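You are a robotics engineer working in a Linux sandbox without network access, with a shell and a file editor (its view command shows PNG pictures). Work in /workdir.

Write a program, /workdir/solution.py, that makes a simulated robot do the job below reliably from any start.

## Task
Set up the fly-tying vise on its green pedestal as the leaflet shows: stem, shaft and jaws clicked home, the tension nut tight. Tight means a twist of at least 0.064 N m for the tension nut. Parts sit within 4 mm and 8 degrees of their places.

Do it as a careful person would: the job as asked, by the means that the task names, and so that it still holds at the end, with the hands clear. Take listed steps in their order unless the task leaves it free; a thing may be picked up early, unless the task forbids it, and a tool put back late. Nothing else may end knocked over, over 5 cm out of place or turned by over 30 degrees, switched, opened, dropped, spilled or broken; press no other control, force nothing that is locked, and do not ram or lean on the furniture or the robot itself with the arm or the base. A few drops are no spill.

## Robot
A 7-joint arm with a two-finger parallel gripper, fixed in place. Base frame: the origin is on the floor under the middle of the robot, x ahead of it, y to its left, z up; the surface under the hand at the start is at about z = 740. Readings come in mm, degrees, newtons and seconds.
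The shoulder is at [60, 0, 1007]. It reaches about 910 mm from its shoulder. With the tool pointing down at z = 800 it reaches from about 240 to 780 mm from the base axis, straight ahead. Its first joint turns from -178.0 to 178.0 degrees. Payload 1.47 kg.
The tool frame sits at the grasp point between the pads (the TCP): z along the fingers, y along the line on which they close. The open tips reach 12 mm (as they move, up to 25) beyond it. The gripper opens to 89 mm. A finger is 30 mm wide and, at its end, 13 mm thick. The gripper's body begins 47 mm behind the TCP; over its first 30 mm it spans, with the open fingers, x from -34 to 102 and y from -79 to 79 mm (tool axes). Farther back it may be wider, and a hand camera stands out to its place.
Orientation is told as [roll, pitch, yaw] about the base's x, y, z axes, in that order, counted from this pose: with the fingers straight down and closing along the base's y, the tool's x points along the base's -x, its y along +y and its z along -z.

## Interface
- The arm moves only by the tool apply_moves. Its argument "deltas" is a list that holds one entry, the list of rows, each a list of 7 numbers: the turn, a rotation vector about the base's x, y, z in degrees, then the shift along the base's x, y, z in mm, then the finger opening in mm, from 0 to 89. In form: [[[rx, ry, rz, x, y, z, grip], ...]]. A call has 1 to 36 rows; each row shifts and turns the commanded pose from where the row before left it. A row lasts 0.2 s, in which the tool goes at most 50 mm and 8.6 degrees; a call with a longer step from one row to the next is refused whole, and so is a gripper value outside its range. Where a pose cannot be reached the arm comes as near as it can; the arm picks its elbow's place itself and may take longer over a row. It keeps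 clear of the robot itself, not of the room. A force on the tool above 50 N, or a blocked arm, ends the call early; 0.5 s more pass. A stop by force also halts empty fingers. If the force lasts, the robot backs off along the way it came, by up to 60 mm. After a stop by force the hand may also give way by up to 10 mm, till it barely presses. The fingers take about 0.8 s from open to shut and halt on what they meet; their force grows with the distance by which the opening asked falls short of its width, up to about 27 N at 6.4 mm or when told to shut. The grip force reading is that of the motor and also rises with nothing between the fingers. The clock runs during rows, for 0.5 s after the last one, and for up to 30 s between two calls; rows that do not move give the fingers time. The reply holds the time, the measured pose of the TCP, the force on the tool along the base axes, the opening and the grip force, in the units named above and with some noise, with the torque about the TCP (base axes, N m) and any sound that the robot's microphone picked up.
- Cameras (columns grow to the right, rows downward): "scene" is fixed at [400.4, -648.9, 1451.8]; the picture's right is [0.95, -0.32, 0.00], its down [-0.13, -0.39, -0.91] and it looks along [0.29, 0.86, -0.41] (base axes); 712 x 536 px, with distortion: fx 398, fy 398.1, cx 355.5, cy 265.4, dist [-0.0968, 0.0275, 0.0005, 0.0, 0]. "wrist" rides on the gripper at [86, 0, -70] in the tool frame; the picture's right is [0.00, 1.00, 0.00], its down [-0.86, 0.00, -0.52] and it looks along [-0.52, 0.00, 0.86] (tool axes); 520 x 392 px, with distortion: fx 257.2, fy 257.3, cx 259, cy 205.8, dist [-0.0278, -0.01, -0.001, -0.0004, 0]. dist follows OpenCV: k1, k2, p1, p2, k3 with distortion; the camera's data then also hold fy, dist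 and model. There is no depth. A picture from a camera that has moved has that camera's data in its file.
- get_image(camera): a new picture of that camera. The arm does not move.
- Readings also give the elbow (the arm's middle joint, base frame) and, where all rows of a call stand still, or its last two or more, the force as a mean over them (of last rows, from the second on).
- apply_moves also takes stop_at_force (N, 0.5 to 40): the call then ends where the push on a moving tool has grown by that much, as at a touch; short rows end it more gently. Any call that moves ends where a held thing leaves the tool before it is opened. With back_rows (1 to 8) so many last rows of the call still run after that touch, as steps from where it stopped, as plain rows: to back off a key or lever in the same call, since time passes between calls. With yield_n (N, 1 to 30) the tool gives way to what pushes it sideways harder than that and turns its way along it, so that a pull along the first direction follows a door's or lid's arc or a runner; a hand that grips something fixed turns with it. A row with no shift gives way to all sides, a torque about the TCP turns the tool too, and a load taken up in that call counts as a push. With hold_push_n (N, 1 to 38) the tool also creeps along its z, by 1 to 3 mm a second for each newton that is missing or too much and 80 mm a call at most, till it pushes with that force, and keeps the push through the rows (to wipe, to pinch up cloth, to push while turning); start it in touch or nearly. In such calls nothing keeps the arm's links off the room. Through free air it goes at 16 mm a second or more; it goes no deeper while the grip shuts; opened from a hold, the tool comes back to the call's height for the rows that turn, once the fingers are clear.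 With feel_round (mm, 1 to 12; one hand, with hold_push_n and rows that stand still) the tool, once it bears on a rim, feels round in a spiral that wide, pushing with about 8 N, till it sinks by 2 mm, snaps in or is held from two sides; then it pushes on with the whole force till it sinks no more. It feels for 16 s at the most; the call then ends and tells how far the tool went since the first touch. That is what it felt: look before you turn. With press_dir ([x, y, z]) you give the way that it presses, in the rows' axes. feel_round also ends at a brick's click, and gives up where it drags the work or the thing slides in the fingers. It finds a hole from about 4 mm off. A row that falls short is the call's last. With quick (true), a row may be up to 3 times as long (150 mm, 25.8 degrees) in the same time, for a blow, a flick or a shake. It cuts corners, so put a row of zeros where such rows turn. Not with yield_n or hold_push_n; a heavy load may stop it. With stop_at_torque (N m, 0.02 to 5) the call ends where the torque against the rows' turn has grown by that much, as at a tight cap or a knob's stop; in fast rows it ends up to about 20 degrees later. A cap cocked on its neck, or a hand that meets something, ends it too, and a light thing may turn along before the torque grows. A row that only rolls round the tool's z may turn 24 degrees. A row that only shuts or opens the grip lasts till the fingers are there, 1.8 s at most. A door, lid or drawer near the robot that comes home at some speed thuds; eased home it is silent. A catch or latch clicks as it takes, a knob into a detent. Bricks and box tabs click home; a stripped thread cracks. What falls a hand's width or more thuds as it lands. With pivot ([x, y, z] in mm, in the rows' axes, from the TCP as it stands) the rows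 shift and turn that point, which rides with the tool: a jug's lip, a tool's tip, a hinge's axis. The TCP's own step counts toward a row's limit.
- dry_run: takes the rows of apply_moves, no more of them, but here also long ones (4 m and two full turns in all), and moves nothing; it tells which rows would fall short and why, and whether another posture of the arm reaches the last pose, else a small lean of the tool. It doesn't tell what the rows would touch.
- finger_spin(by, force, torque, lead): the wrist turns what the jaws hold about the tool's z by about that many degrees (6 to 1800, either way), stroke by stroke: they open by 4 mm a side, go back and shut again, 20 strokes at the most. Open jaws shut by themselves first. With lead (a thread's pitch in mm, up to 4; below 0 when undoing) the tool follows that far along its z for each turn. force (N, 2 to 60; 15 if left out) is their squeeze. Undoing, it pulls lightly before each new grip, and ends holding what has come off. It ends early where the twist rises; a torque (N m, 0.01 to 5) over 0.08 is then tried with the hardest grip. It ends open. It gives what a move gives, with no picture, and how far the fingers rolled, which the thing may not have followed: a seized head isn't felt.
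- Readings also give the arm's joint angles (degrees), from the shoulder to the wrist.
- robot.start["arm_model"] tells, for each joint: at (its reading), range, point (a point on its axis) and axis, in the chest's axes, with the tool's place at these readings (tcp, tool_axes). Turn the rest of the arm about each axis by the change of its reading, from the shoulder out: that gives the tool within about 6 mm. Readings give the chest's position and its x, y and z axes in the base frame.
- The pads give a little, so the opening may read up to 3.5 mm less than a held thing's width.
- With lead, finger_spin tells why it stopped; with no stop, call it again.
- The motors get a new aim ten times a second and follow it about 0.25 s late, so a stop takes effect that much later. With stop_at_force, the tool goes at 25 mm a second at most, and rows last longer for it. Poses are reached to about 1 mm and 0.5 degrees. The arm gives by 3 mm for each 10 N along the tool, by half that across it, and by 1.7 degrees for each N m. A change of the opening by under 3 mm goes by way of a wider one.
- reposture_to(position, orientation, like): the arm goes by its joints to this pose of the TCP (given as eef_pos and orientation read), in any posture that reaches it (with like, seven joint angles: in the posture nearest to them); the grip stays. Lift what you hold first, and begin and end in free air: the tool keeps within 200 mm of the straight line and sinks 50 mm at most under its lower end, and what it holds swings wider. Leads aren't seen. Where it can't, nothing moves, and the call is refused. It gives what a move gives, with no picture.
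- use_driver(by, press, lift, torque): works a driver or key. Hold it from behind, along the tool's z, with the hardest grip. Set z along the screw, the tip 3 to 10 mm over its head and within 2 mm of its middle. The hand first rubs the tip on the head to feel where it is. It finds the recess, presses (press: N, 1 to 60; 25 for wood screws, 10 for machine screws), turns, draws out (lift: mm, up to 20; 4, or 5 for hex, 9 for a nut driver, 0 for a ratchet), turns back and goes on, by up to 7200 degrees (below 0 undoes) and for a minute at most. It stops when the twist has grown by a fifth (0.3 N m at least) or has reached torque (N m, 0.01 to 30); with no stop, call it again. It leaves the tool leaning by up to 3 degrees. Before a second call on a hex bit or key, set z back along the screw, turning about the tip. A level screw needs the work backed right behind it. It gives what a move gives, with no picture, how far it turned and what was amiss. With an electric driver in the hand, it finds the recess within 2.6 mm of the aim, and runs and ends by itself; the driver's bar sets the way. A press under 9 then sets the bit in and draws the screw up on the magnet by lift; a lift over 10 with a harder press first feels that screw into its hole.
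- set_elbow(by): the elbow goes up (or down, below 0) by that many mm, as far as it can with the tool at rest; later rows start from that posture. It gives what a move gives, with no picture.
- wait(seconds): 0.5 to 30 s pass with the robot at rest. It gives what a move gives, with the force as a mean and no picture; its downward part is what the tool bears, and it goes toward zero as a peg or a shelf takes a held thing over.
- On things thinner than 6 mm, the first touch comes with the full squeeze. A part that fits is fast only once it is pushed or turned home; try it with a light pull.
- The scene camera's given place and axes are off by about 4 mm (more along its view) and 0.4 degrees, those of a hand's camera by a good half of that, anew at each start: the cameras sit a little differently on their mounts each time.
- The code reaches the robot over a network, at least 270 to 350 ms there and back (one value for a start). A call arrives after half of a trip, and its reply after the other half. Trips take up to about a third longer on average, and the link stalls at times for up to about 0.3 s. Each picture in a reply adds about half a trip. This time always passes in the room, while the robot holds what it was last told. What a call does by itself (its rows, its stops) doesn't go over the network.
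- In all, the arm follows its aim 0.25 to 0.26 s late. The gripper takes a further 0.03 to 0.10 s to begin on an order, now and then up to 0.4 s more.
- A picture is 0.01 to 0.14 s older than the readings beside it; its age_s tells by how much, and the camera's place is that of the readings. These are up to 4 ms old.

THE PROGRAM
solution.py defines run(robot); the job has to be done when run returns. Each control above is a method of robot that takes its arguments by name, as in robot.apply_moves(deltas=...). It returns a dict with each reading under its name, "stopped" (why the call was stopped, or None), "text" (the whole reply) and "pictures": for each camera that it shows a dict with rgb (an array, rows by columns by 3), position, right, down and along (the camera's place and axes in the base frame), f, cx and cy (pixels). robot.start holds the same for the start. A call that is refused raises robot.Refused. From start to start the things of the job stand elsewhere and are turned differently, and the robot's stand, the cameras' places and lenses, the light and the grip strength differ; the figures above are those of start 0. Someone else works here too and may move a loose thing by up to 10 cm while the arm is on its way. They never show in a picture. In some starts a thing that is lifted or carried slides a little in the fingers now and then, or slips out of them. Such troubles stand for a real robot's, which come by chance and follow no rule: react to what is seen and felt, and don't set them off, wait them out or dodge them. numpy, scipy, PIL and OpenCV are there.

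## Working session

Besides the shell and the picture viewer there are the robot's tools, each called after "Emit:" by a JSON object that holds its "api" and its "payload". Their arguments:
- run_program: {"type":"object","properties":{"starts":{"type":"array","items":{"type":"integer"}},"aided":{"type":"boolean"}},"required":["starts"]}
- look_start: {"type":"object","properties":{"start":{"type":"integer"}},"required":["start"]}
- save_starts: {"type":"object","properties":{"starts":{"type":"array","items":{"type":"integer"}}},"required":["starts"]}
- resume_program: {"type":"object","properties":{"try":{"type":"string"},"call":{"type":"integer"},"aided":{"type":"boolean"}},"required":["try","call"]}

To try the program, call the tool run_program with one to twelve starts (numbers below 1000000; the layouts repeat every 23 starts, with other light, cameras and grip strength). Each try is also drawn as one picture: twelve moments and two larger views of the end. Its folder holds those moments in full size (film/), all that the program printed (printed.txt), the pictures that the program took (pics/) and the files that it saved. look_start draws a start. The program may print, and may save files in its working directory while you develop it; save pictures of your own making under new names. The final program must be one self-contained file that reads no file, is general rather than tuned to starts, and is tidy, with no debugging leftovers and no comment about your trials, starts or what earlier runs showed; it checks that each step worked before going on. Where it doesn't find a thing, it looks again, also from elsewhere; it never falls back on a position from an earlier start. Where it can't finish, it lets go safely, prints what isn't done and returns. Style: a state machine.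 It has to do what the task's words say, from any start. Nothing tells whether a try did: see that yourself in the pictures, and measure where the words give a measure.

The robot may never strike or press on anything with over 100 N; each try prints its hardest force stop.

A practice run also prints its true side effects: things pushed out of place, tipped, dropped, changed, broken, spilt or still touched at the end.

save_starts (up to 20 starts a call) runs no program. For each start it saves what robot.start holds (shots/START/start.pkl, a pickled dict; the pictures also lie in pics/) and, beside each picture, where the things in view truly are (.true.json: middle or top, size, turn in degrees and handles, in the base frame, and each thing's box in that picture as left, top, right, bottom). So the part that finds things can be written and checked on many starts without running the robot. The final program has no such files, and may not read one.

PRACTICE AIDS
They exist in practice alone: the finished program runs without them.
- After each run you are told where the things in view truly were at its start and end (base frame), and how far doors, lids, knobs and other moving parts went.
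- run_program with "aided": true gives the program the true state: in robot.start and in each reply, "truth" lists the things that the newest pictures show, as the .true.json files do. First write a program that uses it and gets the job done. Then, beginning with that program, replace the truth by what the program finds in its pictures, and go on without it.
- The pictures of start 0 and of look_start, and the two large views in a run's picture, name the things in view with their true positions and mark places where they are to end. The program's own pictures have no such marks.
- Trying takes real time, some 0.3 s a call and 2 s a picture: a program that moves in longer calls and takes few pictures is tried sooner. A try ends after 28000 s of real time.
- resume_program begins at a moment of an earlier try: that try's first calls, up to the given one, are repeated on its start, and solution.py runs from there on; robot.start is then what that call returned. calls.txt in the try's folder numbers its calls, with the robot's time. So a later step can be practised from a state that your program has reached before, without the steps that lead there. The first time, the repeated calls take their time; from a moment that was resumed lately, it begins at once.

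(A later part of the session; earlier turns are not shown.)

```bash
cd /workdir; cat dev/hook.py | head -80; grep -c "slide" runs/05[0-7]_start*/printed.txt | grep -v ":0"; cat src/d_parts.py | sed -n 1,281p
```

```text
import pickle, time, os, traceback, sys
np.set_printoptions(suppress=True,linewidth=200,precision=2)
TN={'red spool':'thread spool','yellow spool':'thread spool','stacker cup':'stacker cup','stacker funnel':'stacker funnel','stem':'vise stem','stop collar':'stop collar','bobbin cradle':'bobbin cradle','spacer sleeve':'spacer sleeve','sight arm':'sight plate arm','sight plate':'sight plate','head':'vise head','shaft':'rotary shaft','washer':'friction washer','crank':'crank handle','tension nut':'tension nut','jaws':'vise jaw','pedestal':'vise pedestal'}
def L(*a):
    with open('log.txt','a') as f: print(*a,file=f)
def fmt(at): return '%s r%s'%(at[:3,3].round(1),rotvec(at).round(1))
def extra(reply):
    keys=('time_s','eef_pos','orientation','contact_force','moment','opening','gripper_force','joint angles','elbow','chest','mean force','joints allow','stops so far')
    return ' | '.join(l[:200] for l in reply['text'].split('\n') if l.strip() and not l.startswith(keys))
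DRAW=[]
def snap(tag,shape,at,pictures,screens=(),S=300):
    ims=[]
    for p in pictures[:4]:
        _,uv,_=visible_edges(shape,at,p,screens)
        allv=p.project(apply(at,shape.cloud))[0]; allv=np.clip(allv,0,p.size)
        c=(allv.max(0)+allv.min(0))/2; k=S/((allv.max(0)-allv.min(0)).max()+60)
        M=np.array([[-k,0,S/2+k*c[0]],[0,-k,S/2+k*c[1]]]); im=cv2.warpAffine(p.rgb[:,:,::-1].copy(),M,(S,S),flags=cv2.INTER_CUBIC)
        im=(255*(im/255.)**.7).astype(np.uint8)
        for u in uv@M[:,:2].T+M[:,2]: cv2.circle(im,(int(u[0]*8),int(u[1]*8)),5,(0,255,0),-1,cv2.LINE_AA,3)
        cv2.putText(im,'%d %s'%(R.n,tag),(3,14),0,.45,(0,255,255),1); ims.append(im)
    cv2.imwrite('f%04d_%s.jpg'%(R.n,tag.replace(' ','_')),np.hstack(ims),[1,88])
class Recorder:
    def __init__(s,robot,n):
        s.r=robot; s.start=robot.start; s.Refused=robot.Refused; s.n=n; s.last=[]; s.t=0
        if n: s.start=s.wait(seconds=.5)
    def __getattr__(s,name):
        def call(**k):
            try: d=getattr(s.r,name)(**k)
            except s.r.Refused as e: L('  ',s.n,name,'REFUSED',e,{x:np.round(y,1) for x,y in k.items() if x!='deltas'}); raise
            s.n+=1
            if d.get('truth'): s.last=d['truth']
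            if name!='get_image':
                s.t=d['time_s']; e=extra(d)
                a={x:y for x,y in k.items() if x not in('deltas','press_dir')}
                if 'deltas' in k: a['sum']=np.array(k['deltas'][0])[:,3:6].sum(0).round(1).tolist(); a['n']=len(k['deltas'][0]); a['grip']=round(k['deltas'][0][-1][6],1)
                if name=='finger_spin': e+=' q %s'%np.round(d['joint angles']).astype(int)
                if name=='reposture_to':
                    a=''; er=np.abs(forward(vec(*d['joint angles']))[1]-forward(k['like'])[1]).max()
                    if er>12: e+=' ELBOW %.0f %s'%(er,np.round(k['like']))
                    if norm(vec(*d['contact_force']))>3.5: e+=' FORCE'
                if J.held is not None and J.transfer and not J.parking and name!='reposture_to':
                    axes=Rotation.from_euler("xyz",d["orientation"],degrees=True).as_matrix()@TOOL_DOWN
                    o=(J.transfer.goal-blend(forward(vec(*d['joint angles']))[0],pose(d['eef_pos'],axes),.2)@J.held)[:3,3]; l=o@J.transfer.way
                    e='left %.1f side %s '%(l,(o-l*J.transfer.way).round(1))+e
                L('  ',s.n,name[:5],str(a).replace("'",''),'t',d['time_s'],d['eef_pos'],'F',d['contact_force'],'op',d['opening'],e)
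            return d
        return call
def truth(name,at):
    if name not in TN or not R.last: return ''
    c=apply(at,(PARTS[name].shape if name in PARTS else PEDESTAL).middle); T=[t for t in R.last if t['name']==TN[name]]
    if not T: return 'no truth'
    t=min(T,key=lambda t:norm(c-t['centre'])); return 'err %s'%(c-t['centre']).round(1)
def dump(tag,pictures,**more):
    pickle.dump(([{k:v for k,v in q.__dict__.items() if k in('focal','centre','size','rgb','carrier','mount','opening')} for q in pictures],freeze(J),more),open('p%04d_%s.pkl'%(R.n,tag.replace(' ','_')),'wb'))
def freeze(J):
    w=J.world
    d={k:v for k,v in J.__dict__.items() if k in('ahead','last_seen','to_park','avoid','parking','turned','stale','tight','to_review','reviewing')}; d['unchecked']=J.unchecked and J.unchecked.name
    return d,{k:v for k,v in w.__dict__.items() if k not in('shapes','cache')},J.arm.mount,J.arm.clicks
def thaw(J,z):
    d,wd,mount,J.arm.clicks=z; J.tight=NUT in d.pop('fast',()); J.__dict__.update(d); J.unchecked=PARTS.get(d.get('unchecked')); J.world.__dict__.update(wd); J.arm.mount[:]=mount
    J.world.shapes={n:PARTS[n].shape if n in PARTS else {**BOARDS,'pedestal':PEDESTAL,'leaflet':LEAFLET}[n] for n in J.world.poses}
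_measure=Job.measure
def measure(s,name,guesses,spread,pictures):
    m=_measure(s,name,guesses,spread,pictures); shape=PARTS[name].shape if name in PARTS else s.world.shapes[name]
    rel=''
    if name in PARTS and STATE[0]!='take': g=s.world.poses['pedestal']; rel='rel %s r%s'%(((inverse(g)@m.at)[:3,3]-PARTS[name].goal[:3,3]).round(1),rotvec(inverse(g)@m.at@inverse(PARTS[name].goal)).round(1))
    L(' measure',name,'%.2f'%m.score,'moved',(m.at-guesses[0])[:3,3].round(1),rotvec(m.at@inverse(guesses[0])).round(1),rel,truth(name,m.at),len(pictures))
    if name!='pedestal' or m.score<.5: snap(STATE[0]+' '+name,shape,m.at,pictures,s.world.screens(apply(m.at,shape.middle),(name,)))
    if m.score<.36 and STATE[0]!='take': dump(STATE[0]+' '+name,pictures,guesses=guesses)
    return m
Job.measure=measure
_close=close_match
def close_match(part,world,pictures):
    m=_close(part,world,pictures); g=world.poses[part.name]
    L(' close',part.name,'%.2f'%m.score,fmt(m.at),'moved',(apply(m.at,part.shape.middle)-apply(g,part.shape.middle)).round(1),'up',m.at[2,:3].round(2),'h %.1f'%world.without(part.name).height(part.shape,m.at),truth(part.name,m.at),len(pictures))
    snap('find '+part.name,part.shape,m.at,pictures,world.screens(apply(m.at,part.shape.middle),(part.name,)))
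    if m.score<.45 or part.name==CUP or part.name in world.handled: dump('find '+part.name,pictures)
    return m
_imp=Job.take_imprint
def take_imprint(s,picture):
# ---------------------------------------------------------------------------
# The kit. Places on the vise are given in the pedestal's frame: its origin is
# on the table under its middle, x runs to the socket's end, and the pegs are
# on the side of -y.
# ---------------------------------------------------------------------------

TABLE = 740.0
BOARD_SIDE, BOARD_TOP = 250.0, 8.0
PEDESTAL_SIZE = vec(170, 110, 16)
SOCKET = vec(50, 18, 37.6)
RED_PEG, YELLOW_PEG, RING = vec(-22, -33.7, 16), vec(18, -33.7, 16), vec(-62.4, -31.8, 16)
STEM_FOOT = vec(50, 18, 16)
AXLE = STEM_FOOT + (0, 0, 164)
LEVEL = frame(X, Z)
CUP_HEIGHT, CUP_BORE = 32, 7.4
FIRM = 2.2      # a grasp that costs more only serves to lay a part down again


@dataclass
class Pinch:
    """A way to hold a part: the pads close along across, on the stretch from
    start to end, and the hand likes to come along approach."""
    start: tuple
    end: tuple
    across: np.ndarray
    width: float
    approach: np.ndarray
    cost: float = 0.0
    least: float = 5.0          # how much of the stretch the pads must cover
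    sink: float = -1.2          # how far the tips like to go beyond the stretch


@dataclass(eq=False)
class Part:
    name: str
    colour: str                 # what shows at its mark
    shape: Shape
    goal: np.ndarray            # its pose on the vise
    way: np.ndarray             # the direction in which it goes on
    depth: float                # its travel from first touch to home
    pinches: list
    spins: int = 1              # how many turns about its z leave it the same
    flip: np.ndarray = None     # the half turn that leaves it the same
    base: str = "pedestal"      # the thing that sets its place
    spare: float = None         # if set, it goes on with the hand on its axis and the tips so far from its face
    stances: tuple = (Z,)       # the axes that may point up where it is to be taken from, the best first

    @cached_property
    def mark(self):
        """The place by which it is looked for."""
        return self.shape.bounds[0].mean(0) if self.shape.radius > 30 else self.shape.middle

    @cached_property
    def twins(self):
        """The turns that leave it the same."""
        spun = [turn(Z, 360 * k / self.spins) for k in range(self.spins)]
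        return np.array(spun if self.flip is None else spun + [self.flip @ twin for twin in spun])

    @cached_property
    def weight(self):
        """Its centre of gravity."""
        return np.average(self.shape.bounds.mean(1), 0, np.prod(np.ptp(self.shape.bounds, axis=1), 1))

    def loft(self, up):
        """How high its centre of gravity is when it touches a level surface that way up."""
        return ((self.weight - self.shape.cloud) @ up).max()

    @cached_property
    def ups(self):
        """For each way in which it can rest on a level surface, its axis that points up."""
        hull, found = ConvexHull(self.shape.cloud), [Z]
        for corners, plane in zip(self.shape.cloud[hull.simplices], hull.equations):
            if np.linalg.lstsq((corners - self.weight).T, plane[:3], rcond=None)[0].min() > -1e-6 and all(
                    angle_between(twin[:3, :3] @ up, -plane[:3]) > 15 for up in found for twin in self.twins):
                found.append(-plane[:3])
        return found


def slab(shape, x0, x1, width, z0, z1, **options):
    return shape.box(((x0 + x1) / 2, 0, (z0 + z1) / 2), (x1 - x0, width, z1 - z0), **options)


def upright(radius, bore, height):
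    return Shape().tube((0, 0, 0), (0, 0, height), radius, bore)


def round_pinches(radius, low, height, sink=-1.2):
    """Across a round part from low up, and between its ends."""
    return [Pinch((0, 0, low), (0, 0, height), Y, 2 * radius, -Z, 0, min(0.4 * (height - low) - 1, 7), sink),
            Pinch((-6, 0, height / 2), (6, 0, height / 2), Z, height, -X, FIRM)]


def hub_pinches(radius, height, across):
    return [Pinch((0, 0, 0), (0, 0, height), heading(across + angle), 2 * radius, -Z, abs(angle) / 60)
            for angle in (0, 22, -22, 45, -45)]


def ring_part(name, colour, radius, bore, height, goal, way, depth, base, spare=None):
    return Part(name, colour, upright(radius, bore, height), goal, way, depth, round_pinches(radius, 0, height),
                12, turn(X, 180, (0, 0, height / 2)), base, spare)


def spool(colour, peg):
    shape = Shape().tube((0, 0, 27), (0, 0, 29), 10.8, 3.2).tube((0, 0, 0), (0, 0, 2), 10.8, 3.2)
    shape.rod((0, 0, 2), (0, 0, 27), 10)
    return Part(colour + " spool", colour, shape, shift(peg), -Z, 20, round_pinches(10.3, 0, 29), 12,
                turn(X, 180, (0, 0, 14.5)))


def cup():
    shape = Shape().rod((0, 0, 0), CUP_HEIGHT * Z, 9.3, rims="se").circle(CUP_HEIGHT * Z, Z, CUP_BORE)
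    return Part("stacker cup", "yellow", shape, shift(RING), -Z, 7.5, round_pinches(9.3, 10, CUP_HEIGHT), 12,
                stances=(Z, X))


def funnel():
    shape = Shape().rod((0, 0, 24), (0, 0, 36), 10.7, rims="se").circle((0, 0, 36), Z, 8.8)
    shape.rod((0, 0, 0), (0, 0, 24), 6.95, rims="s")
    pinches = round_pinches(10.7, 24, 36, 6) + [Pinch((0, 0, 0), (0, 0, 22), Y, 13.9, Z, FIRM, 10)]
    return Part("stacker funnel", "pale", shape, shift(RING + 8 * Z), -Z, 24, pinches, 12, stances=(Z, X))


def stem():
    shape = Shape(2).box((0, 0, 10), (8.6, 8.6, 20)).rod((0, 0, 20), (0, 0, 60.2), 6.3, rims="se")
    shape.rod((0, 0, 60.2), (0, 0, 135.1), 4.66, rims="e")
    shape.spacing = 1
    shape.box((0, 0, 143.1), (6.4, 6.4, 16))
    pinches = [Pinch((0, 0, 110), (0, 0, 135), heading(a), 9.3, -Z, 0.1 * (a > 0), 12) for a in range(0, 90, 10)]
    return Part("stem", "any", shape, shift(STEM_FOOT), -Z, 20, pinches, 4, stances=(X,))


def cradle():
    shape = upright(9.8, 5.2, 13.2)
    shape.spacing = 3
    shape.rod((-9.8, 0, 7.7), (-132, 0, 7.7), 2.1).rod((-142, 0, 17), (-142, 0, 81), 2.1)
    shape.rod((-132, 0, 7.7), (-142, 0, 17), 2.1, edges=False)
    for side in (-1, 1):
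        shape.rod((-142, 0, 81), (-142, 14 * side, 92), 1.8)
    pinches = hub_pinches(9.8, 13.2, 90) + [Pinch((-142, 0, 60), (-142, 0, 85), X, 4.2, -Z, 2, 12),
                                            Pinch((-60, 0, 7.7), (-35, 0, 7.7), Y, 4.2, -Z, 2, 12),
                                            Pinch((-55, 0, 7.7), (-30, 0, 7.7), Z, 4.2, Y, 1, 12)]
    return Part("bobbin cradle", "black", shape, shift(STEM_FOOT + 70.2 * Z), -Z, 81, pinches, base="stem")


def sight_arm():
    shape = upright(9.85, 5.5, 13.4)
    shape.spacing = 2
    shape.rod((0, 9.85, 6.7), (0, 36, 6.7), 2.4).rod((-10, 45.4, 6.7), (-81.8, 45.4, 6.7), 2.4)
    shape.rod((0, 36, 6.7), (-10, 45.4, 6.7), 2.4, edges=False).box((-99.4, 45.4, 11.8), (35, 10.6, 20.4))
    for side in (-1.85, 1.85):
        shape.line((-81.8, 45.4 + side, 22), (-116.9, 45.4 + side, 22))
    pinches = hub_pinches(9.85, 13.4, 0) + [Pinch((-108, 45.4, 13), (-84, 45.4, 13), Y, 10.6, -Z, 1.5, 12),
                                            Pinch((-108, 45.4, 12), (-84, 45.4, 12), Z, 20.4, Y, 2, 12)]
    return Part("sight arm", "red", shape, shift(STEM_FOOT + 99.9 * Z), -Z, 51, pinches, base="stem")


def plate():
    shape = Shape(3).box((0, 0, 31.3), (84.5, 2.4, 62.6))
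    pinches = [Pinch((0, 0, 40), (0, 0, 62.6), Y, 2.4, -Z, 0, 12),
               Pinch((22, 0, 42), (38, 0, 58), Y, 2.4, unit(-X - Z), 1, 15, 2),
               Pinch((0, -0.8, 22), (0, -0.8, 40), X, 84.5, Y, 1.2, 17, 6),
               Pinch((0, -1.7, 22), (0, -1.7, 40), X, 84.5, Y, FIRM + 0.4, 17),
               Pinch((-9, -1.7, 31.3), (9, -1.7, 31.3), Z, 62.6, Y, FIRM, 17)]
    return Part("sight plate", "pale", shape, shift(STEM_FOOT + (-99.4, 45.4, 107.7)), -Z, 14.2, pinches, 2,
                turn(X, 180, (0, 0, 31.3)), "sight arm", stances=(Y,))


def head():
    shape = Shape().rod((-15.6, 0, 0), (-11, 0, 0), 12.8, rims="se").circle((-15.6, 0, 0), X, 4.5)
    shape.rod((-11, 0, 0), (13.7, 0, 0), 10.85, rims="se").circle((13.7, 0, 0), X, 5.3)
    slab(shape, -8.4, 8.4, 16.8, -29, -9.5)
    pinches = [Pinch((-1, 0, -9), (-1, 0, 9), X, 29.3, -Z, 0.2, 12),
               Pinch((1, 0, 0), (13.7, 0, 0), Y, 21.7, -Z, 0, 12, 12),
               Pinch((0, 0, -29), (0, 0, -14), X, 16.8, Z, FIRM, 8), Pinch((0, 0, -29), (0, 0, -14), Y, 16.8, Z, FIRM, 8)]
    return Part("head", "any", shape, shift(AXLE), -Z, 16, pinches, base="stem")


def shaft():
    shape = slab(Shape(), -33.5, -18.9, 14.7, -37.7, -23.1).square((-33.5, 0, -30.4), X, 9)
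    slab(shape, -18.9, -10.5, 9, -37.7, 7.2)
    shape.rod((-9.7, 0, 0), (0, 0, 0), 7.7, rims="se").rod((0, 0, 0), (34, 0, 0), 3.9, rims="e")
    slab(shape, 34, 43.4, 5.6, -2.8, 2.8).rod((43.4, 0, 0), (51.5, 0, 0), 2.3)
    pinches = [Pinch((-22, 0, -27), (-6, 0, 0), Y, 15.2, -Z, 0, 15),
               Pinch((-33, 0, -30.4), (-22, 0, -30.4), Z, 14.6, Y, 0.5, 7, 4),
               Pinch((-22, 0, -37), (-22, 0, -24), X, 23, Y, FIRM, 8)]
    pinches += [Pinch((-9.7, 0, 0), (0, 0, 0), rotation(X * roll) @ Y, 15.4, rotation(X * roll) @ -Z,
                      0.3 + min(abs(roll), 45) / 60, 5) for roll in (12, -12, 22, -22, 32, -32, 90, -90)]
    return Part("shaft", "any", shape, shift(AXLE - 15.6 * X), X, 51.5, pinches, base="head", stances=(-Y, Y))


def crank():
    shape = Shape().box((0, 0, 0), (17.8, 17.8, 9.4)).square((0, 0, 4.7), Z, 7.4).square((0, 0, -4.7), Z, 7.4)
    shape.rod((8.9, 0, 0), (50.4, 0, 0), 2.3).rod((50.4, 0, 0), (55.9, 0, 0), 3.3, 6.3)
    shape.rod((55.9, 0, 0), (62, 0, 0), 6.3).rod((62, 0, 0), (68.1, 0, 0), 6.3, 3.3)
    pinches = [Pinch((0, 0, -4.7), (0, 0, 4.7), Y, 17.8, -Z, 0, 3.5),
               Pinch((53, 0, 0), (65, 0, 0), Y, 12.6, -Z, 2.5, 8), Pinch((0, -8.9, 0), (0, 8.9, 0), Z, 9.4, Y, FIRM, 8)]
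    return Part("crank", "black", shape, pose(AXLE + 22.6 * X, LEVEL), -X, 18, pinches, 1, turn(X, 180), "head")


def jaw():
    shape = slab(slab(Shape(), -5.9, 0, 10.6, -5.3, 5.3), 0, 14, 7.5, -3.75, 3.75)
    shape.rod((-4, 0, 0), (-26.4, 0, 15.2), 5.85, rims="e").rod((-26.4, 0, 15.2), (-45.8, 0, 28.4), 4.5, 0.7, edges=False)
    shape.rod((-19, -10, 9), (-1, -10.5, -2), 1.7, edges=False)
    up = vec(0.563, 0, 0.827)
    for i, j in ((1, 1), (1, -1), (-1, 1), (-1, -1)):
        shape.line(vec(-26.4, 0, 15.2) + 4.45 * i * Y + 4.25 * j * up, vec(-45.8, 0, 28.4) + i * Y + 1.2 * j * up)
    pinches = [Pinch((-8, -3.1, 1), (-27, -3.1, 13), Y, 17.9, -Z, 0, 21),
               Pinch((-10, -3.1, 4.1), (-19, -3.1, 10.2), Y, 17.9, -Z, 0.8, 6, 4),
               Pinch((-10, 0, 4.1), (-26, 0, 15), up, 11.7, Y, 0.5, 12, 4)]
    pinches += [Pinch((-19, 0, 10.2), (-26.4, 0, 15.2), roll @ Y, 11.7, roll @ -up, 0.6, 5, 4)
                for roll in [rotation(np.cross(up, Y) * angle) for angle in range(0, 180, 20)]]
    return Part("jaws", "black", shape, shift(AXLE + (-49.1, 0, -30.4)), X, 14, pinches, base="shaft", stances=(unit(up + 0.4 * Y),))


PARTS = {part.name: part for part in (
    spool("red", RED_PEG), spool("yellow", YELLOW_PEG), cup(), funnel(), stem(),
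    ring_part("stop collar", "yellow", 10.65, 5.65, 10, shift(STEM_FOOT + 60.2 * Z), -Z, 91, "stem"),
    cradle(),
    ring_part("spacer sleeve", "pale", 7.9, 4.95, 15.5, shift(STEM_FOOT + 84.4 * Z), -Z, 67, "stem"),
    sight_arm(), plate(), head(), shaft(),
    ring_part("washer", "blue", 9.8, 4.2, 4, pose(AXLE + 13.7 * X, LEVEL), -X, 22, "head", 1.2),
    crank(),
    ring_part("tension nut", "pale", 10.65, 3.8, 10, pose(AXLE + 28.6 * X, LEVEL), -X, 7.3, "head", 3),
    jaw())}


def pedestal_shape():
    length, width, height = PEDESTAL_SIZE
    shape = Shape(1.5).box((0, 0, height / 2), PEDESTAL_SIZE, edges=False)
    shape.box((*SOCKET[:2], (height + SOCKET[2]) / 2), (21.8, 21.8, SOCKET[2] - height)).square(SOCKET, Z, 10.7)
    for peg in (RED_PEG, YELLOW_PEG):
        shape.rod(peg, peg + 17.7 * Z, 2.85, rims="s").rod(peg + 17.7 * Z, peg + 19.5 * Z, 2.85, 1.4, edges=False)
    shape.tube(RING, RING + 7 * Z, 12.8, 10)
    shape.spacing = 5
    return shape.loop([(a * (length / 2 - 1), b * (width / 2 - 1), height - 1)
                       for a, b in ((1, 1), (1, -1), (-1, -1), (-1, 1))])


def board_shape(pegs, blocks):
    """A board with its top at z = 0: pegs as x, y, radius, height, blocks as x, y, size."""
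    half = BOARD_SIDE / 2
    shape = Shape(6).loop([(half, half, 0), (half, -half, 0), (-half, -half, 0), (-half, half, 0)])
    shape.cloud = shape.creases[:, :3]
    shape.spacing = 2
    for x, y, radius, height in pegs:
        shape.rod((x, y, 0), (x, y, height), radius, rims="e")
    for x, y, size in blocks:
        shape.box((x, y, size[2] / 2), size)
    return shape


PEDESTAL = pedestal_shape()
BOARDS = {
    "stem board": board_shape([(95.5, 25, 4.5, 11.5), (95.5, -35, 4.5, 11.5), (95.5, -94.5, 4.5, 9),
                               (34, -94.5, 4.5, 12), (-36, -95.5, 2.6, 13), (-90.5, -95.5, 2.6, 13)],
                              [(-95, 94.5, (23.5, 23.5, 20.5)), (-20.5, 104.6, (62, 12, 10))]),
    "head board": board_shape([(-90.5, -39.5, 6, 8.5), (59.5, -30, 6, 9), (60, 25, 4, 7), (-61, -98, 12.6, 6),
                               (9.7, -96.5, 11.2, 11), (-36.3, -39.6, 6, 8)],
                              [(-20.5, 14.6, (18.8, 18, 17.5)), (49.2, 84.6, (10, 25, 33)), (7, 84.6, (14, 25, 9))]),
}
# The boards' holders: where a part sits in one, and how far it is drawn out before it can be lifted.
HOLDERS = {"stem": ("stem board", shift(-95, 94.5, 0), 0), "sight plate": ("stem board", shift(-20.5, 104.6, 0), 0),
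           "head": ("head board", shift(-87, 84.5, 29), 0), "shaft": ("head board", shift(33, 84.8, 37.6), 0),
           "tension nut": ("head board", shift(-36.6, -40, 8.5), 0), "jaws": ("head board", shift(-34.3, 14.5, 8.3), 19)}


def leaflet_shape():
    """The leaflet on its stand, from the middle of its lower edge; it leans back along y."""
    shape = Shape(10)
    shape.box((0, 1, 148.5), (420, 2, 297), at=turn(X, -30))
    shape.cloud = np.array([(x, s / 2, s * 0.866) for x in range(-210, 211, 12) for s in range(0, 301, 12)], float)
    return shape


LEAFLET = leaflet_shape()
CLICKING = ("stem", "shaft", "jaws")
CUP, CRADLE, SIGHT_ARM, PLATE, NUT = "stacker cup", "bobbin cradle", "sight arm", "sight plate", "tension nut"
# Where the parts that swing about the stem may be taken to turn them, and their width there.
TILLERS = {CRADLE: [((-142, 0, 87), 31.6), ((-142, 0, 55), 4.2), ((-142, 0, 25), 4.2), ((-105, 0, 7.7), 4.2)],
           SIGHT_ARM: [((-99.4, 45.4, 22), 10.6), ((-113, 45.4, 12), 10.6)],
           PLATE: [((0, 0, 60), 2.4), ((-38, 0, 50), 2.4), ((38, 0, 50), 2.4)]}
```

```bash
cd /workdir; sed -n 80,140p dev/hook.py; for f in runs/04[5-9]_start*/log.txt runs/05[0-7]_start*/log.txt; do grep -H -A0 -E "^(==|STATE|#).*slide" $f; done | head -40; grep -m5 -n "slide" runs/057_start235/log.txt
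```

```text
def take_imprint(s,picture):
    _imp(s,picture); s.ref=picture
Job.take_imprint=take_imprint
_slid=Job.slid
def slid(s):
    old,ref,imp,hang=s.held,s.ref,s.imprint,s.hanging; P=[]; sh=s.sight_held
    s.sight_held=lambda:(P.append(sh()),P[0])[1]
    try: r=_slid(s)
    finally: del s.sight_held
    T=[t for t in R.last if t['name']==TN[s.part.name]]; c=apply(s.arm.tool@s.held,s.part.shape.middle)
    tr=(s.arm.tool[:3,:3].T@(min(T,key=lambda t:norm(c-t['centre']))['centre']-c)).round(1) if T else ''
    mo=s.held@inverse(old); same=imp.agreement(np.eye(4),P[0])
    L(' slid',r,'true',tr,'%.2f'%same,*(('-> %.2f'%imp.agreement(mo,P[0]),(apply(mo,15*Z)-15*Z).round(1),rotvec(mo).round(1)) if r else ()))
    snap('held '+s.part.name,s.part.shape,s.held,[ref]+P)
    if r or same<.5: dump('held '+s.part.name,[ref]+P,old=old,hang=hang,tool=s.arm.tool)
    return r
Job.slid=slid
_stock=take_stock
def take_stock(world,pictures,calibrate):
    if not calibrate or len(pictures)>16: dump('survey',pictures)
    _stock(world,pictures,calibrate); L(' stock',len(pictures),'missing',[n for n in PARTS if n not in world.poses],'leaflet' in world.poses)
_parts=find_parts
def find_parts(names,pictures,world,cells,any_way_up):
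    if STATE[0]=='hunt': dump('hunt',pictures,cells=cells,names=names)
    _parts(names,pictures,world,cells,any_way_up)
    if STATE[0]=='hunt': L(' hunt',names,[fmt(world.poses[n]) for n in names if n in world.poses])
STATE=['']
_move=World.move
def move(s,name,at):
    if name in BOARDS:
        T=[t for t in R.last if t['name']==name.replace(' board',' parts board')]
        L(' board',name,'moved',(at-s.poses[name])[:3,3].round(1),rotvec(at@inverse(s.poses[name])).round(1),*[('err',(s.poses[name][:3,3]-t['centre'])[:2].round(1),(at[:3,3]-t['centre'])[:2].round(1)) for t in T])
    _move(s,name,at)
World.move=move
def wrap_state(name):
    f=getattr(Job,name)
    def g(s):
        STATE[0]=name; c=time.process_time()
        if name in('choose','turn_pedestal') and s.held is None: pickle.dump(freeze(s),open('ck%04d.pkl'%R.n,'wb'))
        L('>',R.n,name,s.part and s.part.name,'cpu %.0f'%c)
        if name=='choose' and STOP and (STOP in s.world.mounted or STOP=='turned' and s.turned) and not s.unchecked: raise SystemExit
        try: r=f(s)
        except Setback as e: L('! SETBACK',R.n,name,s.part and s.part.name,e); raise
        if name=='calibrate': L(' mount',fmt(inverse(CAMERA_MOUNT)@s.arm.mount),'ped',fmt(s.world.poses['pedestal']),truth('pedestal',s.world.poses['pedestal']))
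        if name=='plan' and s.transfer and r in(s.take,s.carry): T=s.transfer; L(' plan','park' if s.parking else 'fit','g%.1f c%.1f'%(T.grasp.cost,T.cost),'lean %.0f/%.0f'%(angle_between((T.at@T.grasp.tool)[:3,2],-Z) if T.at is not None else -1,angle_between((T.goal@T.grasp.tool)[:3,2],-Z)),'short',T.short,'w',T.grasp.width,fmt(T.grasp.tool),'up',T.goal[2,:3].round(1),'%.0fs'%(time.process_time()-c))
        if name in('plan','free_part') and r==s.make_room: L(' swings',s.swings,'%.0fs'%(time.process_time()-c))
        if name=='free_part' and r==s.slide: L(' stroke',s.stroke[2].round(),s.stroke[3],'%.0fs'%(time.process_time()-c))
        if name=='turn_pedestal': L(' drags',''.join('S' if h is AT_SOCKET else 'R' for h,_ in s.drags),'park',s.to_park,'%.0fs'%(time.process_time()-c))
        return r
    g.__name__=name; setattr(Job,name,g)
for name in 'find_pedestal survey calibrate choose aim find hunt plan free_part slide take carry lay_down put_on slot_in tighten let_go check regrip press_down straighten make_room turn_pedestal drag recover inspect give_up finish'.split(): wrap_state(name)
RESUME=None; STOP=None
def run(robot):
    global R,J
    J=Job.__new__(Job); J.held=None
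    R=Recorder(robot,int(RESUME[-8:-4]) if RESUME else 0); J.__init__(R); t=time.time()
    if RESUME:
        thaw(J,pickle.load(open(RESUME,'rb'))); J.find_pedestal=J.choose
    try: J.run()
    except SystemExit: pass
    except Exception: L(traceback.format_exc()); print(traceback.format_exc()[-900:])
1407:> 1342 slide jaws cpu 289
1452:> 1385 slide jaws cpu 301
1499:> 1430 slide jaws cpu 311
1541:> 1470 slide jaws cpu 322
1583:> 1510 slide jaws cpu 332
```

```bash
cd /workdir; grep -H -E "^ stroke|^> [0-9]+ slide" runs/0[45]*_start*/log.txt | awk -F: '{print $1, $2}' | sed 's/runs\///; s/\/log.txt//' | head -90; sed -n 1395,1460p runs/057_start235/log.txt | cut -c1-200 | grep -v "repos"
```

```text
047_start14 > 404 slide washer cpu 123
047_start16 > 255 slide washer cpu 50
047_start16 > 321 slide washer cpu 59
051_start121  stroke [-5. 30.  0.] 21s
051_start121 > 2003 slide jaws cpu 579
051_start121  stroke [-19.  23.   0.] 17s
051_start121 > 2041 slide jaws cpu 599
051_start121  stroke [-19.  23.   0.] 12s
051_start121 > 2076 slide jaws cpu 615
051_start121  stroke [-26.  15.   0.] 14s
051_start121 > 2110 slide jaws cpu 632
051_start121  stroke [-23.  19.   0.] 8s
051_start121 > 2203 slide jaws cpu 660
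051_start122  stroke [10. 28.  0.] 9s
051_start122 > 720 slide sight plate cpu 237
051_start126  stroke [-52. -30.   0.] 3s
051_start126 > 1542 slide crank cpu 398
051_start127  stroke [19. 23.  0.] 10s
051_start127 > 1441 slide jaws cpu 386
051_start127  stroke [23. 19.  0.] 9s
051_start127 > 1478 slide jaws cpu 399
051_start127  stroke [21. 21.  0.] 10s
051_start127 > 1509 slide jaws cpu 413
051_start127  stroke [19. 23.  0.] 10s
051_start127 > 1547 slide jaws cpu 428
051_start133  stroke [ 23. -19.   0.] 41s
051_start133 > 1265 slide washer cpu 412
051_start133  stroke [30.  0.  0.] 4s
051_start133 > 1287 slide washer cpu 420
052_start141  stroke [  0. 130.   0.] True 15s
052_start141 > 1135 slide shaft cpu 310
052_start141  stroke [ 26. -23.   0.] True 8s
052_start141 > 1361 slide shaft cpu 540
052_start144  stroke [-26.  23.   0.] True 2s
052_start144 > 951 slide sight plate cpu 277
052_start148  stroke [65. 47.  0.] True 18s
052_start148 > 1552 slide tension nut cpu 424
052_start153  stroke [30. 17.  0.] True 2s
052_start153 > 403 slide crank cpu 148
052_start153  stroke [23. 26.  0.] True 4s
052_start153 > 2332 slide jaws cpu 619
052_start153  stroke [14. 32.  0.] True 5s
052_start153 > 2470 slide jaws cpu 673
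052_start153  stroke [11. 33.  0.] True 2s
052_start153 > 2506 slide jaws cpu 683
052_start156  stroke [-238. -106.    0.] True 2s
052_start156 > 925 slide sight plate cpu 266
052_start156  stroke [-23.  26.   0.] True 5s
052_start156 > 1088 slide sight plate cpu 302
052_start156  stroke [ -7. -34.   0.] True 3s
052_start156 > 1626 slide washer cpu 686
052_start156  stroke [-21. -28.   0.] True 3s
052_start156 > 1667 slide washer cpu 694
056_start208  stroke [26. 23.  0.] False 35s
056_start208 > 317 slide stem cpu 234
056_start208  stroke [-23. -26.   0.] False 35s
056_start208 > 341 slide stem cpu 276
056_start208  stroke [-23. -26.   0.] False 36s
056_start208 > 359 slide stem cpu 318
056_start208  stroke [18. 30.  0.] False 28s
056_start208 > 377 slide stem cpu 353
056_start208  stroke [21. 28.  0.] False 39s
056_start208 > 431 slide stem cpu 458
056_start208  stroke [18. 30.  0.] False 36s
056_start208 > 456 slide stem cpu 501
057_start235  stroke [ 30. -18.   0.] True 3s
057_start235 > 1342 slide jaws cpu 289
057_start235  stroke [ 30. -18.   0.] True 3s
057_start235 > 1385 slide jaws cpu 301
057_start235  stroke [ 30. -18.   0.] True 3s
057_start235 > 1430 slide jaws cpu 311
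057_start235  stroke [ 28. -21.   0.] True 3s
057_start235 > 1470 slide jaws cpu 322
057_start235  stroke [ 28. -21.   0.] True 3s
057_start235 > 1510 slide jaws cpu 332
057_start235  stroke [ 28. -21.   0.] True 3s
057_start235 > 1552 slide jaws cpu 342
057_start235  stroke [ 28. -21.   0.] True 3s
057_start235 > 1598 slide jaws cpu 354
057_start235  stroke [ 28. -21.   0.] True 2s
057_start235 > 1639 slide jaws cpu 364
057_start235  stroke [ 30. -18.   0.] True 3s
057_start235 > 1678 slide jaws cpu 375
057_start235  stroke [ 30. -18.   0.] True 3s
057_start235 > 1724 slide jaws cpu 385
057_start235  stroke [ 28. -21.   0.] True 3s
057_start235 > 1763 slide jaws cpu 392
057_start243  stroke [40. 69.  0.] True 2s
057_start243 > 1253 slide jaws cpu 280
057_start243  stroke [18. 30.  0.] True 2s
 close jaws 0.56 [576.7 413.8 749.9] r[ 21.3 -32.3  57.7] moved [-0.5 -0.9  1.2] up [0.6  0.04 0.8 ] h 0.3 no truth 3
> 1342 plan jaws cpu 285
> 1342 free_part jaws cpu 286
 stroke [ 30. -18.   0.] True 3s
> 1342 slide jaws cpu 289
   1343 apply {sum: [0.0, 0.0, 0.0], n: 1, grip: 4.0} t 2697.8 [505.0, 283.3, 891.8] F [0.4, 0.5, -0.6] op 2.9 
   1350 apply {stop_at_force: 4, sum: [0.0, 0.0, -25.0], n: 9, grip: 4.0} t 2713.7 [582.9, 399.6, 791.0] F [-0.4, -0.5, 0.4] op 2.9 
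   1351 apply {stop_at_force: 2, sum: [0.0, 0.0, -8.0], n: 12, grip: 4.0} t 2717.0 [584.1, 400.8, 783.1] F [-0.1, 0.6, -0.4] op 2.9 
   1352 apply {hold_push_n: 4, sum: [30.3, -17.5, 0.0], n: 30, grip: 4.0} t 2723.8 [613.1, 382.3, 764.8] F [-2.1, 0.1, 4.7] op 3.6 
   1353 apply {stop_at_force: 8, sum: [0.0, 0.0, 30.0], n: 7, grip: 4.0} t 2726.1 [614.6, 382.2, 793.1] F [0.2, 0.0, 0.2] op 2.9 
> 1353 find jaws cpu 290
   1357 apply {sum: [0.0, 0.0, 0.0], n: 1, grip: 89.0} t 2732.8 [628.3, 344.5, 869.2] F [-0.1, 0.7, 0.9] op 88.3 
 close jaws 0.42 [582.9 411.9 752.6] r[ 20.3 -36.3  50.9] moved [-26.4  16.2   1.6] up [0.64 0.03 0.76] h 1.4 no truth 3
> 1367 find jaws cpu 294
 close jaws 0.58 [578.6 415.4 749.8] r[ 20.5 -32.7  57.6] moved [-2.3  2.6 -1.6] up [0.6  0.02 0.8 ] h 0.2 err [-0.6 -0.5 -0.5] 3
> 1385 plan jaws cpu 296
> 1385 free_part jaws cpu 297
 stroke [ 30. -18.   0.] True 3s
> 1385 slide jaws cpu 301
   1386 apply {sum: [0.0, 0.0, 0.0], n: 1, grip: 4.0} t 2788.1 [617.5, 389.0, 871.4] F [-0.2, 0.7, -0.7] op 3.2 
   1391 apply {stop_at_force: 4, sum: [0.0, 0.0, -25.0], n: 9, grip: 4.0} t 2798.8 [584.4, 401.5, 792.1] F [-0.1, -0.1, -0.7] op 3.4 
   1392 apply {stop_at_force: 2, sum: [0.0, 0.0, -8.0], n: 12, grip: 4.0} t 2802.1 [584.9, 403.3, 783.9] F [-0.1, -0.4, 0.2] op 3.2 
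   1393 apply {hold_push_n: 4, sum: [30.3, -17.5, 0.0], n: 30, grip: 4.0} t 2809.0 [613.0, 385.4, 765.1] F [-1.6, 1.9, 3.5] op 3.9 
```

```bash
cd /workdir; grep -n -E "SETBACK|measure (stacker|washer)|DROP|drop" runs/057_start230/log.txt | cut -c1-170 | head -60; cat runs/057_start230/printed.txt | tail -30
```

```text
1:TO_DROP ['crank', 'head', 'red spool', 'shaft', 'sight arm', 'stem']
64:DROP 76 red spool f 0.43 from [310. 588. 838.]
217: measure stacker cup 0.65 moved [-0.4  0.4 -1.1] [-0.3  1.1  0. ]  err [-0.1  0.7 -1. ] 1
249: measure stacker cup 0.58 moved [ 0.3  0.3 -0.6] [ 0.4 -0.2 -0. ] rel [-0.5  0.  -0.6] r[-0.2  0.4 -0. ] err [ 0.  -0.  -0.6] 3
268: measure stacker funnel 0.50 moved [0.1 0.  0.2] [-0.2 -0.3 -0. ]  err [0.2 0.1 0.2] 1
295: measure stacker funnel 0.64 moved [0.3 0.4 0.1] [ 0.3  0.4 -0. ] rel [-0.5 -0.   0.1] r[-0.5 -0.1 -0. ] err [-0.   0.2  0.1] 3
430:DROP 411 stem f 0.00 from [109. 728. 844.]
469:! SETBACK 444 put_on stem it sticks 8.8 mm short of its place
493:! SETBACK 462 lay_down stem it met something on its way down
678:! SETBACK 634 take bobbin cradle it slipped out of the fingers
846:! SETBACK 796 take sight arm it slipped out of the fingers
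897:DROP 846 sight arm f 0.38 from [186. 441. 943.]
1138:DROP 1078 head f 0.35 from [490. 300. 883.]
1253:DROP 1189 shaft f 0.57 from [386. 367. 979.]
1410:! SETBACK 1346 carry shaft it slipped out of the fingers
1670: measure washer 0.57 moved [ 0.5  0.3 -0.5] [-0.   0.1 -0. ]  err [ 0.2 -0.1 -0.5] 1
1711: measure washer 0.59 moved [ 0.2 -0.2  0.5] [ 0.8  0.3 -1.1] rel [-0.6  1.4  0.4] r[-0.3  0.3  0.2] err [0.  0.8 0.3] 3
1747:DROP 1674 crank f 0.00 from [364. 231. 767.]
2012: measure stacker funnel 0.23 moved [ 0.8  1.1 30. ] [-0.5  0.5  0. ] rel [-0.7  1.2 30. ] r[-0.6 -0.3  0. ] err [ 11.8 -48.2  62. ] 3
2023: measure stacker funnel 0.17 moved [ 2.3 -1.4 29.8] [-3.8 -2.3  0. ] rel [ 2.1  1.7 29.8] r[ 0.8 -4.4  0. ] err [ 12.5 -49.6  61.8] 6
2024:! SETBACK 1945 check stacker funnel it is not on the vise
2074: measure stacker funnel 0.42 moved [ 0.5  0.8 -0.7] [-0.6  0.2  0.3]  err [1.5 0.8 0.3] 1
2089:! SETBACK 2004 put_on stacker funnel it went past its place
2156: measure stacker funnel 0.65 moved [ 0.2 -0.1 -0.2] [-0.4 -0.4  0. ]  err [ 0.   0.2 -0.2] 1
2171:! SETBACK 2072 put_on stacker funnel it went past its place
2203:! SETBACK 2096 put_on stacker funnel it went past its place
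2233:! SETBACK 2118 put_on stacker funnel it went past its place
2283: measure stacker funnel 0.45 moved [-0.1 -0.1 -0.2] [-0.2 -0.2 -0. ]  err [-0.3  0.1 -0.2] 1
2296:! SETBACK 2167 put_on stacker funnel it went past its place
2326:! SETBACK 2189 put_on stacker funnel it went past its place
2365:! SETBACK 2217 put_on stacker funnel it went past its place
2418: measure stacker funnel 0.52 moved [ 0.1 -0.2  0. ] [ 0.1 -0.6  0. ]  err [ 0.1 -0.4  0. ] 1
2431:! SETBACK 2266 put_on stacker funnel it went past its place
2461:! SETBACK 2288 put_on stacker funnel it went past its place
2499:! SETBACK 2315 put_on stacker funnel it went past its place
2551: measure stacker funnel 0.64 moved [-0.3 -0.3 -0.5] [-0.5 -0.5  0. ]  err [-0.2 -0.6 -0.5] 1
2566:! SETBACK 2365 put_on stacker funnel it went past its place
2596:! SETBACK 2387 put_on stacker funnel it went past its place
2635:! SETBACK 2415 put_on stacker funnel it went past its place
red spool: dropped on purpose
stem: dropped on purpose
stem: it sticks 8.8 mm short of its place
stem: it met something on its way down
bobbin cradle: it slipped out of the fingers
sight arm: it slipped out of the fingers
sight arm: dropped on purpose
head: dropped on purpose
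shaft: dropped on purpose
shaft: it slipped out of the fingers
crank: dropped on purpose
stacker funnel: it is not on the vise
stacker funnel: it went past its place
stacker funnel: it went past its place
stacker funnel: it went past its place
stacker funnel: it went past its place
stacker funnel: it went past its place
stacker funnel: it went past its place
stacker funnel: it went past its place
stacker funnel: it went past its place
stacker funnel: it went past its place
stacker funnel: it went past its place
stacker funnel: it went past its place
stacker funnel: it went past its place
stacker funnel: it went past its place
GIVEUP stacker funnel
Not done: stacker funnel.
calls 2441 t 4811 cpu 570 real 5341
MB 360
```

```bash
cd /workdir; grep -h -B1 -E "^ measure" runs/05[3-6]_start*/log.txt >/dev/null; python3 - <<'E'
import glob,re,collections
d=collections.defaultdict(list)
for f in glob.glob('/workdir/runs/05[0-6]_start*/log.txt'):
    st=None;part=None;last=None
    for l in open(f):
        if l.startswith('>'):
            if last: d[last[0]].append((last[1],f[14:26])); last=None
            m=re.match(r'> \d+ (\w+) (.*) cpu',l); st,part=m.groups()
        elif st=='check' and l.startswith(' measure '+part+' '):
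            last=(part,float(l[len(' measure '+part+' '):].split()[0]))
for k,v in d.items(): v.sort(); print(k,len(v),[x for x,_ in v[:14]])
E
```

```text
red spool 31 [0.55, 0.56, 0.6, 0.61, 0.61, 0.62, 0.63, 0.64, 0.65, 0.65, 0.65, 0.65, 0.65, 0.65]
yellow spool 31 [0.53, 0.56, 0.59, 0.59, 0.6, 0.61, 0.62, 0.62, 0.62, 0.63, 0.63, 0.64, 0.64, 0.65]
stacker cup 31 [0.51, 0.52, 0.53, 0.54, 0.56, 0.56, 0.56, 0.57, 0.57, 0.58, 0.58, 0.58, 0.59, 0.59]
stacker funnel 56 [0.44, 0.46, 0.47, 0.51, 0.52, 0.53, 0.53, 0.55, 0.56, 0.57, 0.57, 0.57, 0.57, 0.57]
stem 32 [0.54, 0.56, 0.56, 0.57, 0.59, 0.6, 0.6, 0.61, 0.62, 0.62, 0.63, 0.63, 0.64, 0.64]
stop collar 31 [0.46, 0.49, 0.57, 0.61, 0.61, 0.62, 0.62, 0.62, 0.63, 0.63, 0.63, 0.64, 0.65, 0.65]
bobbin cradle 72 [0.43, 0.44, 0.45, 0.45, 0.45, 0.45, 0.45, 0.46, 0.46, 0.46, 0.46, 0.46, 0.47, 0.47]
spacer sleeve 31 [0.56, 0.56, 0.57, 0.57, 0.62, 0.62, 0.63, 0.64, 0.64, 0.64, 0.65, 0.65, 0.66, 0.66]
sight arm 31 [0.5, 0.51, 0.59, 0.6, 0.61, 0.62, 0.62, 0.63, 0.63, 0.64, 0.65, 0.65, 0.66, 0.66]
sight plate 56 [0.53, 0.55, 0.56, 0.56, 0.56, 0.57, 0.57, 0.57, 0.57, 0.58, 0.58, 0.59, 0.6, 0.6]
head 55 [0.54, 0.55, 0.56, 0.59, 0.62, 0.62, 0.62, 0.63, 0.63, 0.63, 0.63, 0.63, 0.64, 0.64]
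shaft 42 [0.18, 0.22, 0.23, 0.38, 0.41, 0.41, 0.42, 0.42, 0.44, 0.44, 0.45, 0.45, 0.46, 0.46]
washer 29 [0.47, 0.5, 0.51, 0.52, 0.52, 0.52, 0.53, 0.53, 0.53, 0.53, 0.54, 0.56, 0.57, 0.57]
crank 29 [0.5, 0.57, 0.57, 0.62, 0.62, 0.63, 0.65, 0.65, 0.65, 0.66, 0.66, 0.66, 0.67, 0.67]
tension nut 32 [0.51, 0.53, 0.53, 0.56, 0.56, 0.59, 0.6, 0.6, 0.6, 0.61, 0.61, 0.62, 0.63, 0.63]
jaws 29 [0.52, 0.54, 0.54, 0.55, 0.56, 0.56, 0.57, 0.58, 0.59, 0.59, 0.59, 0.6, 0.6, 0.6]
```

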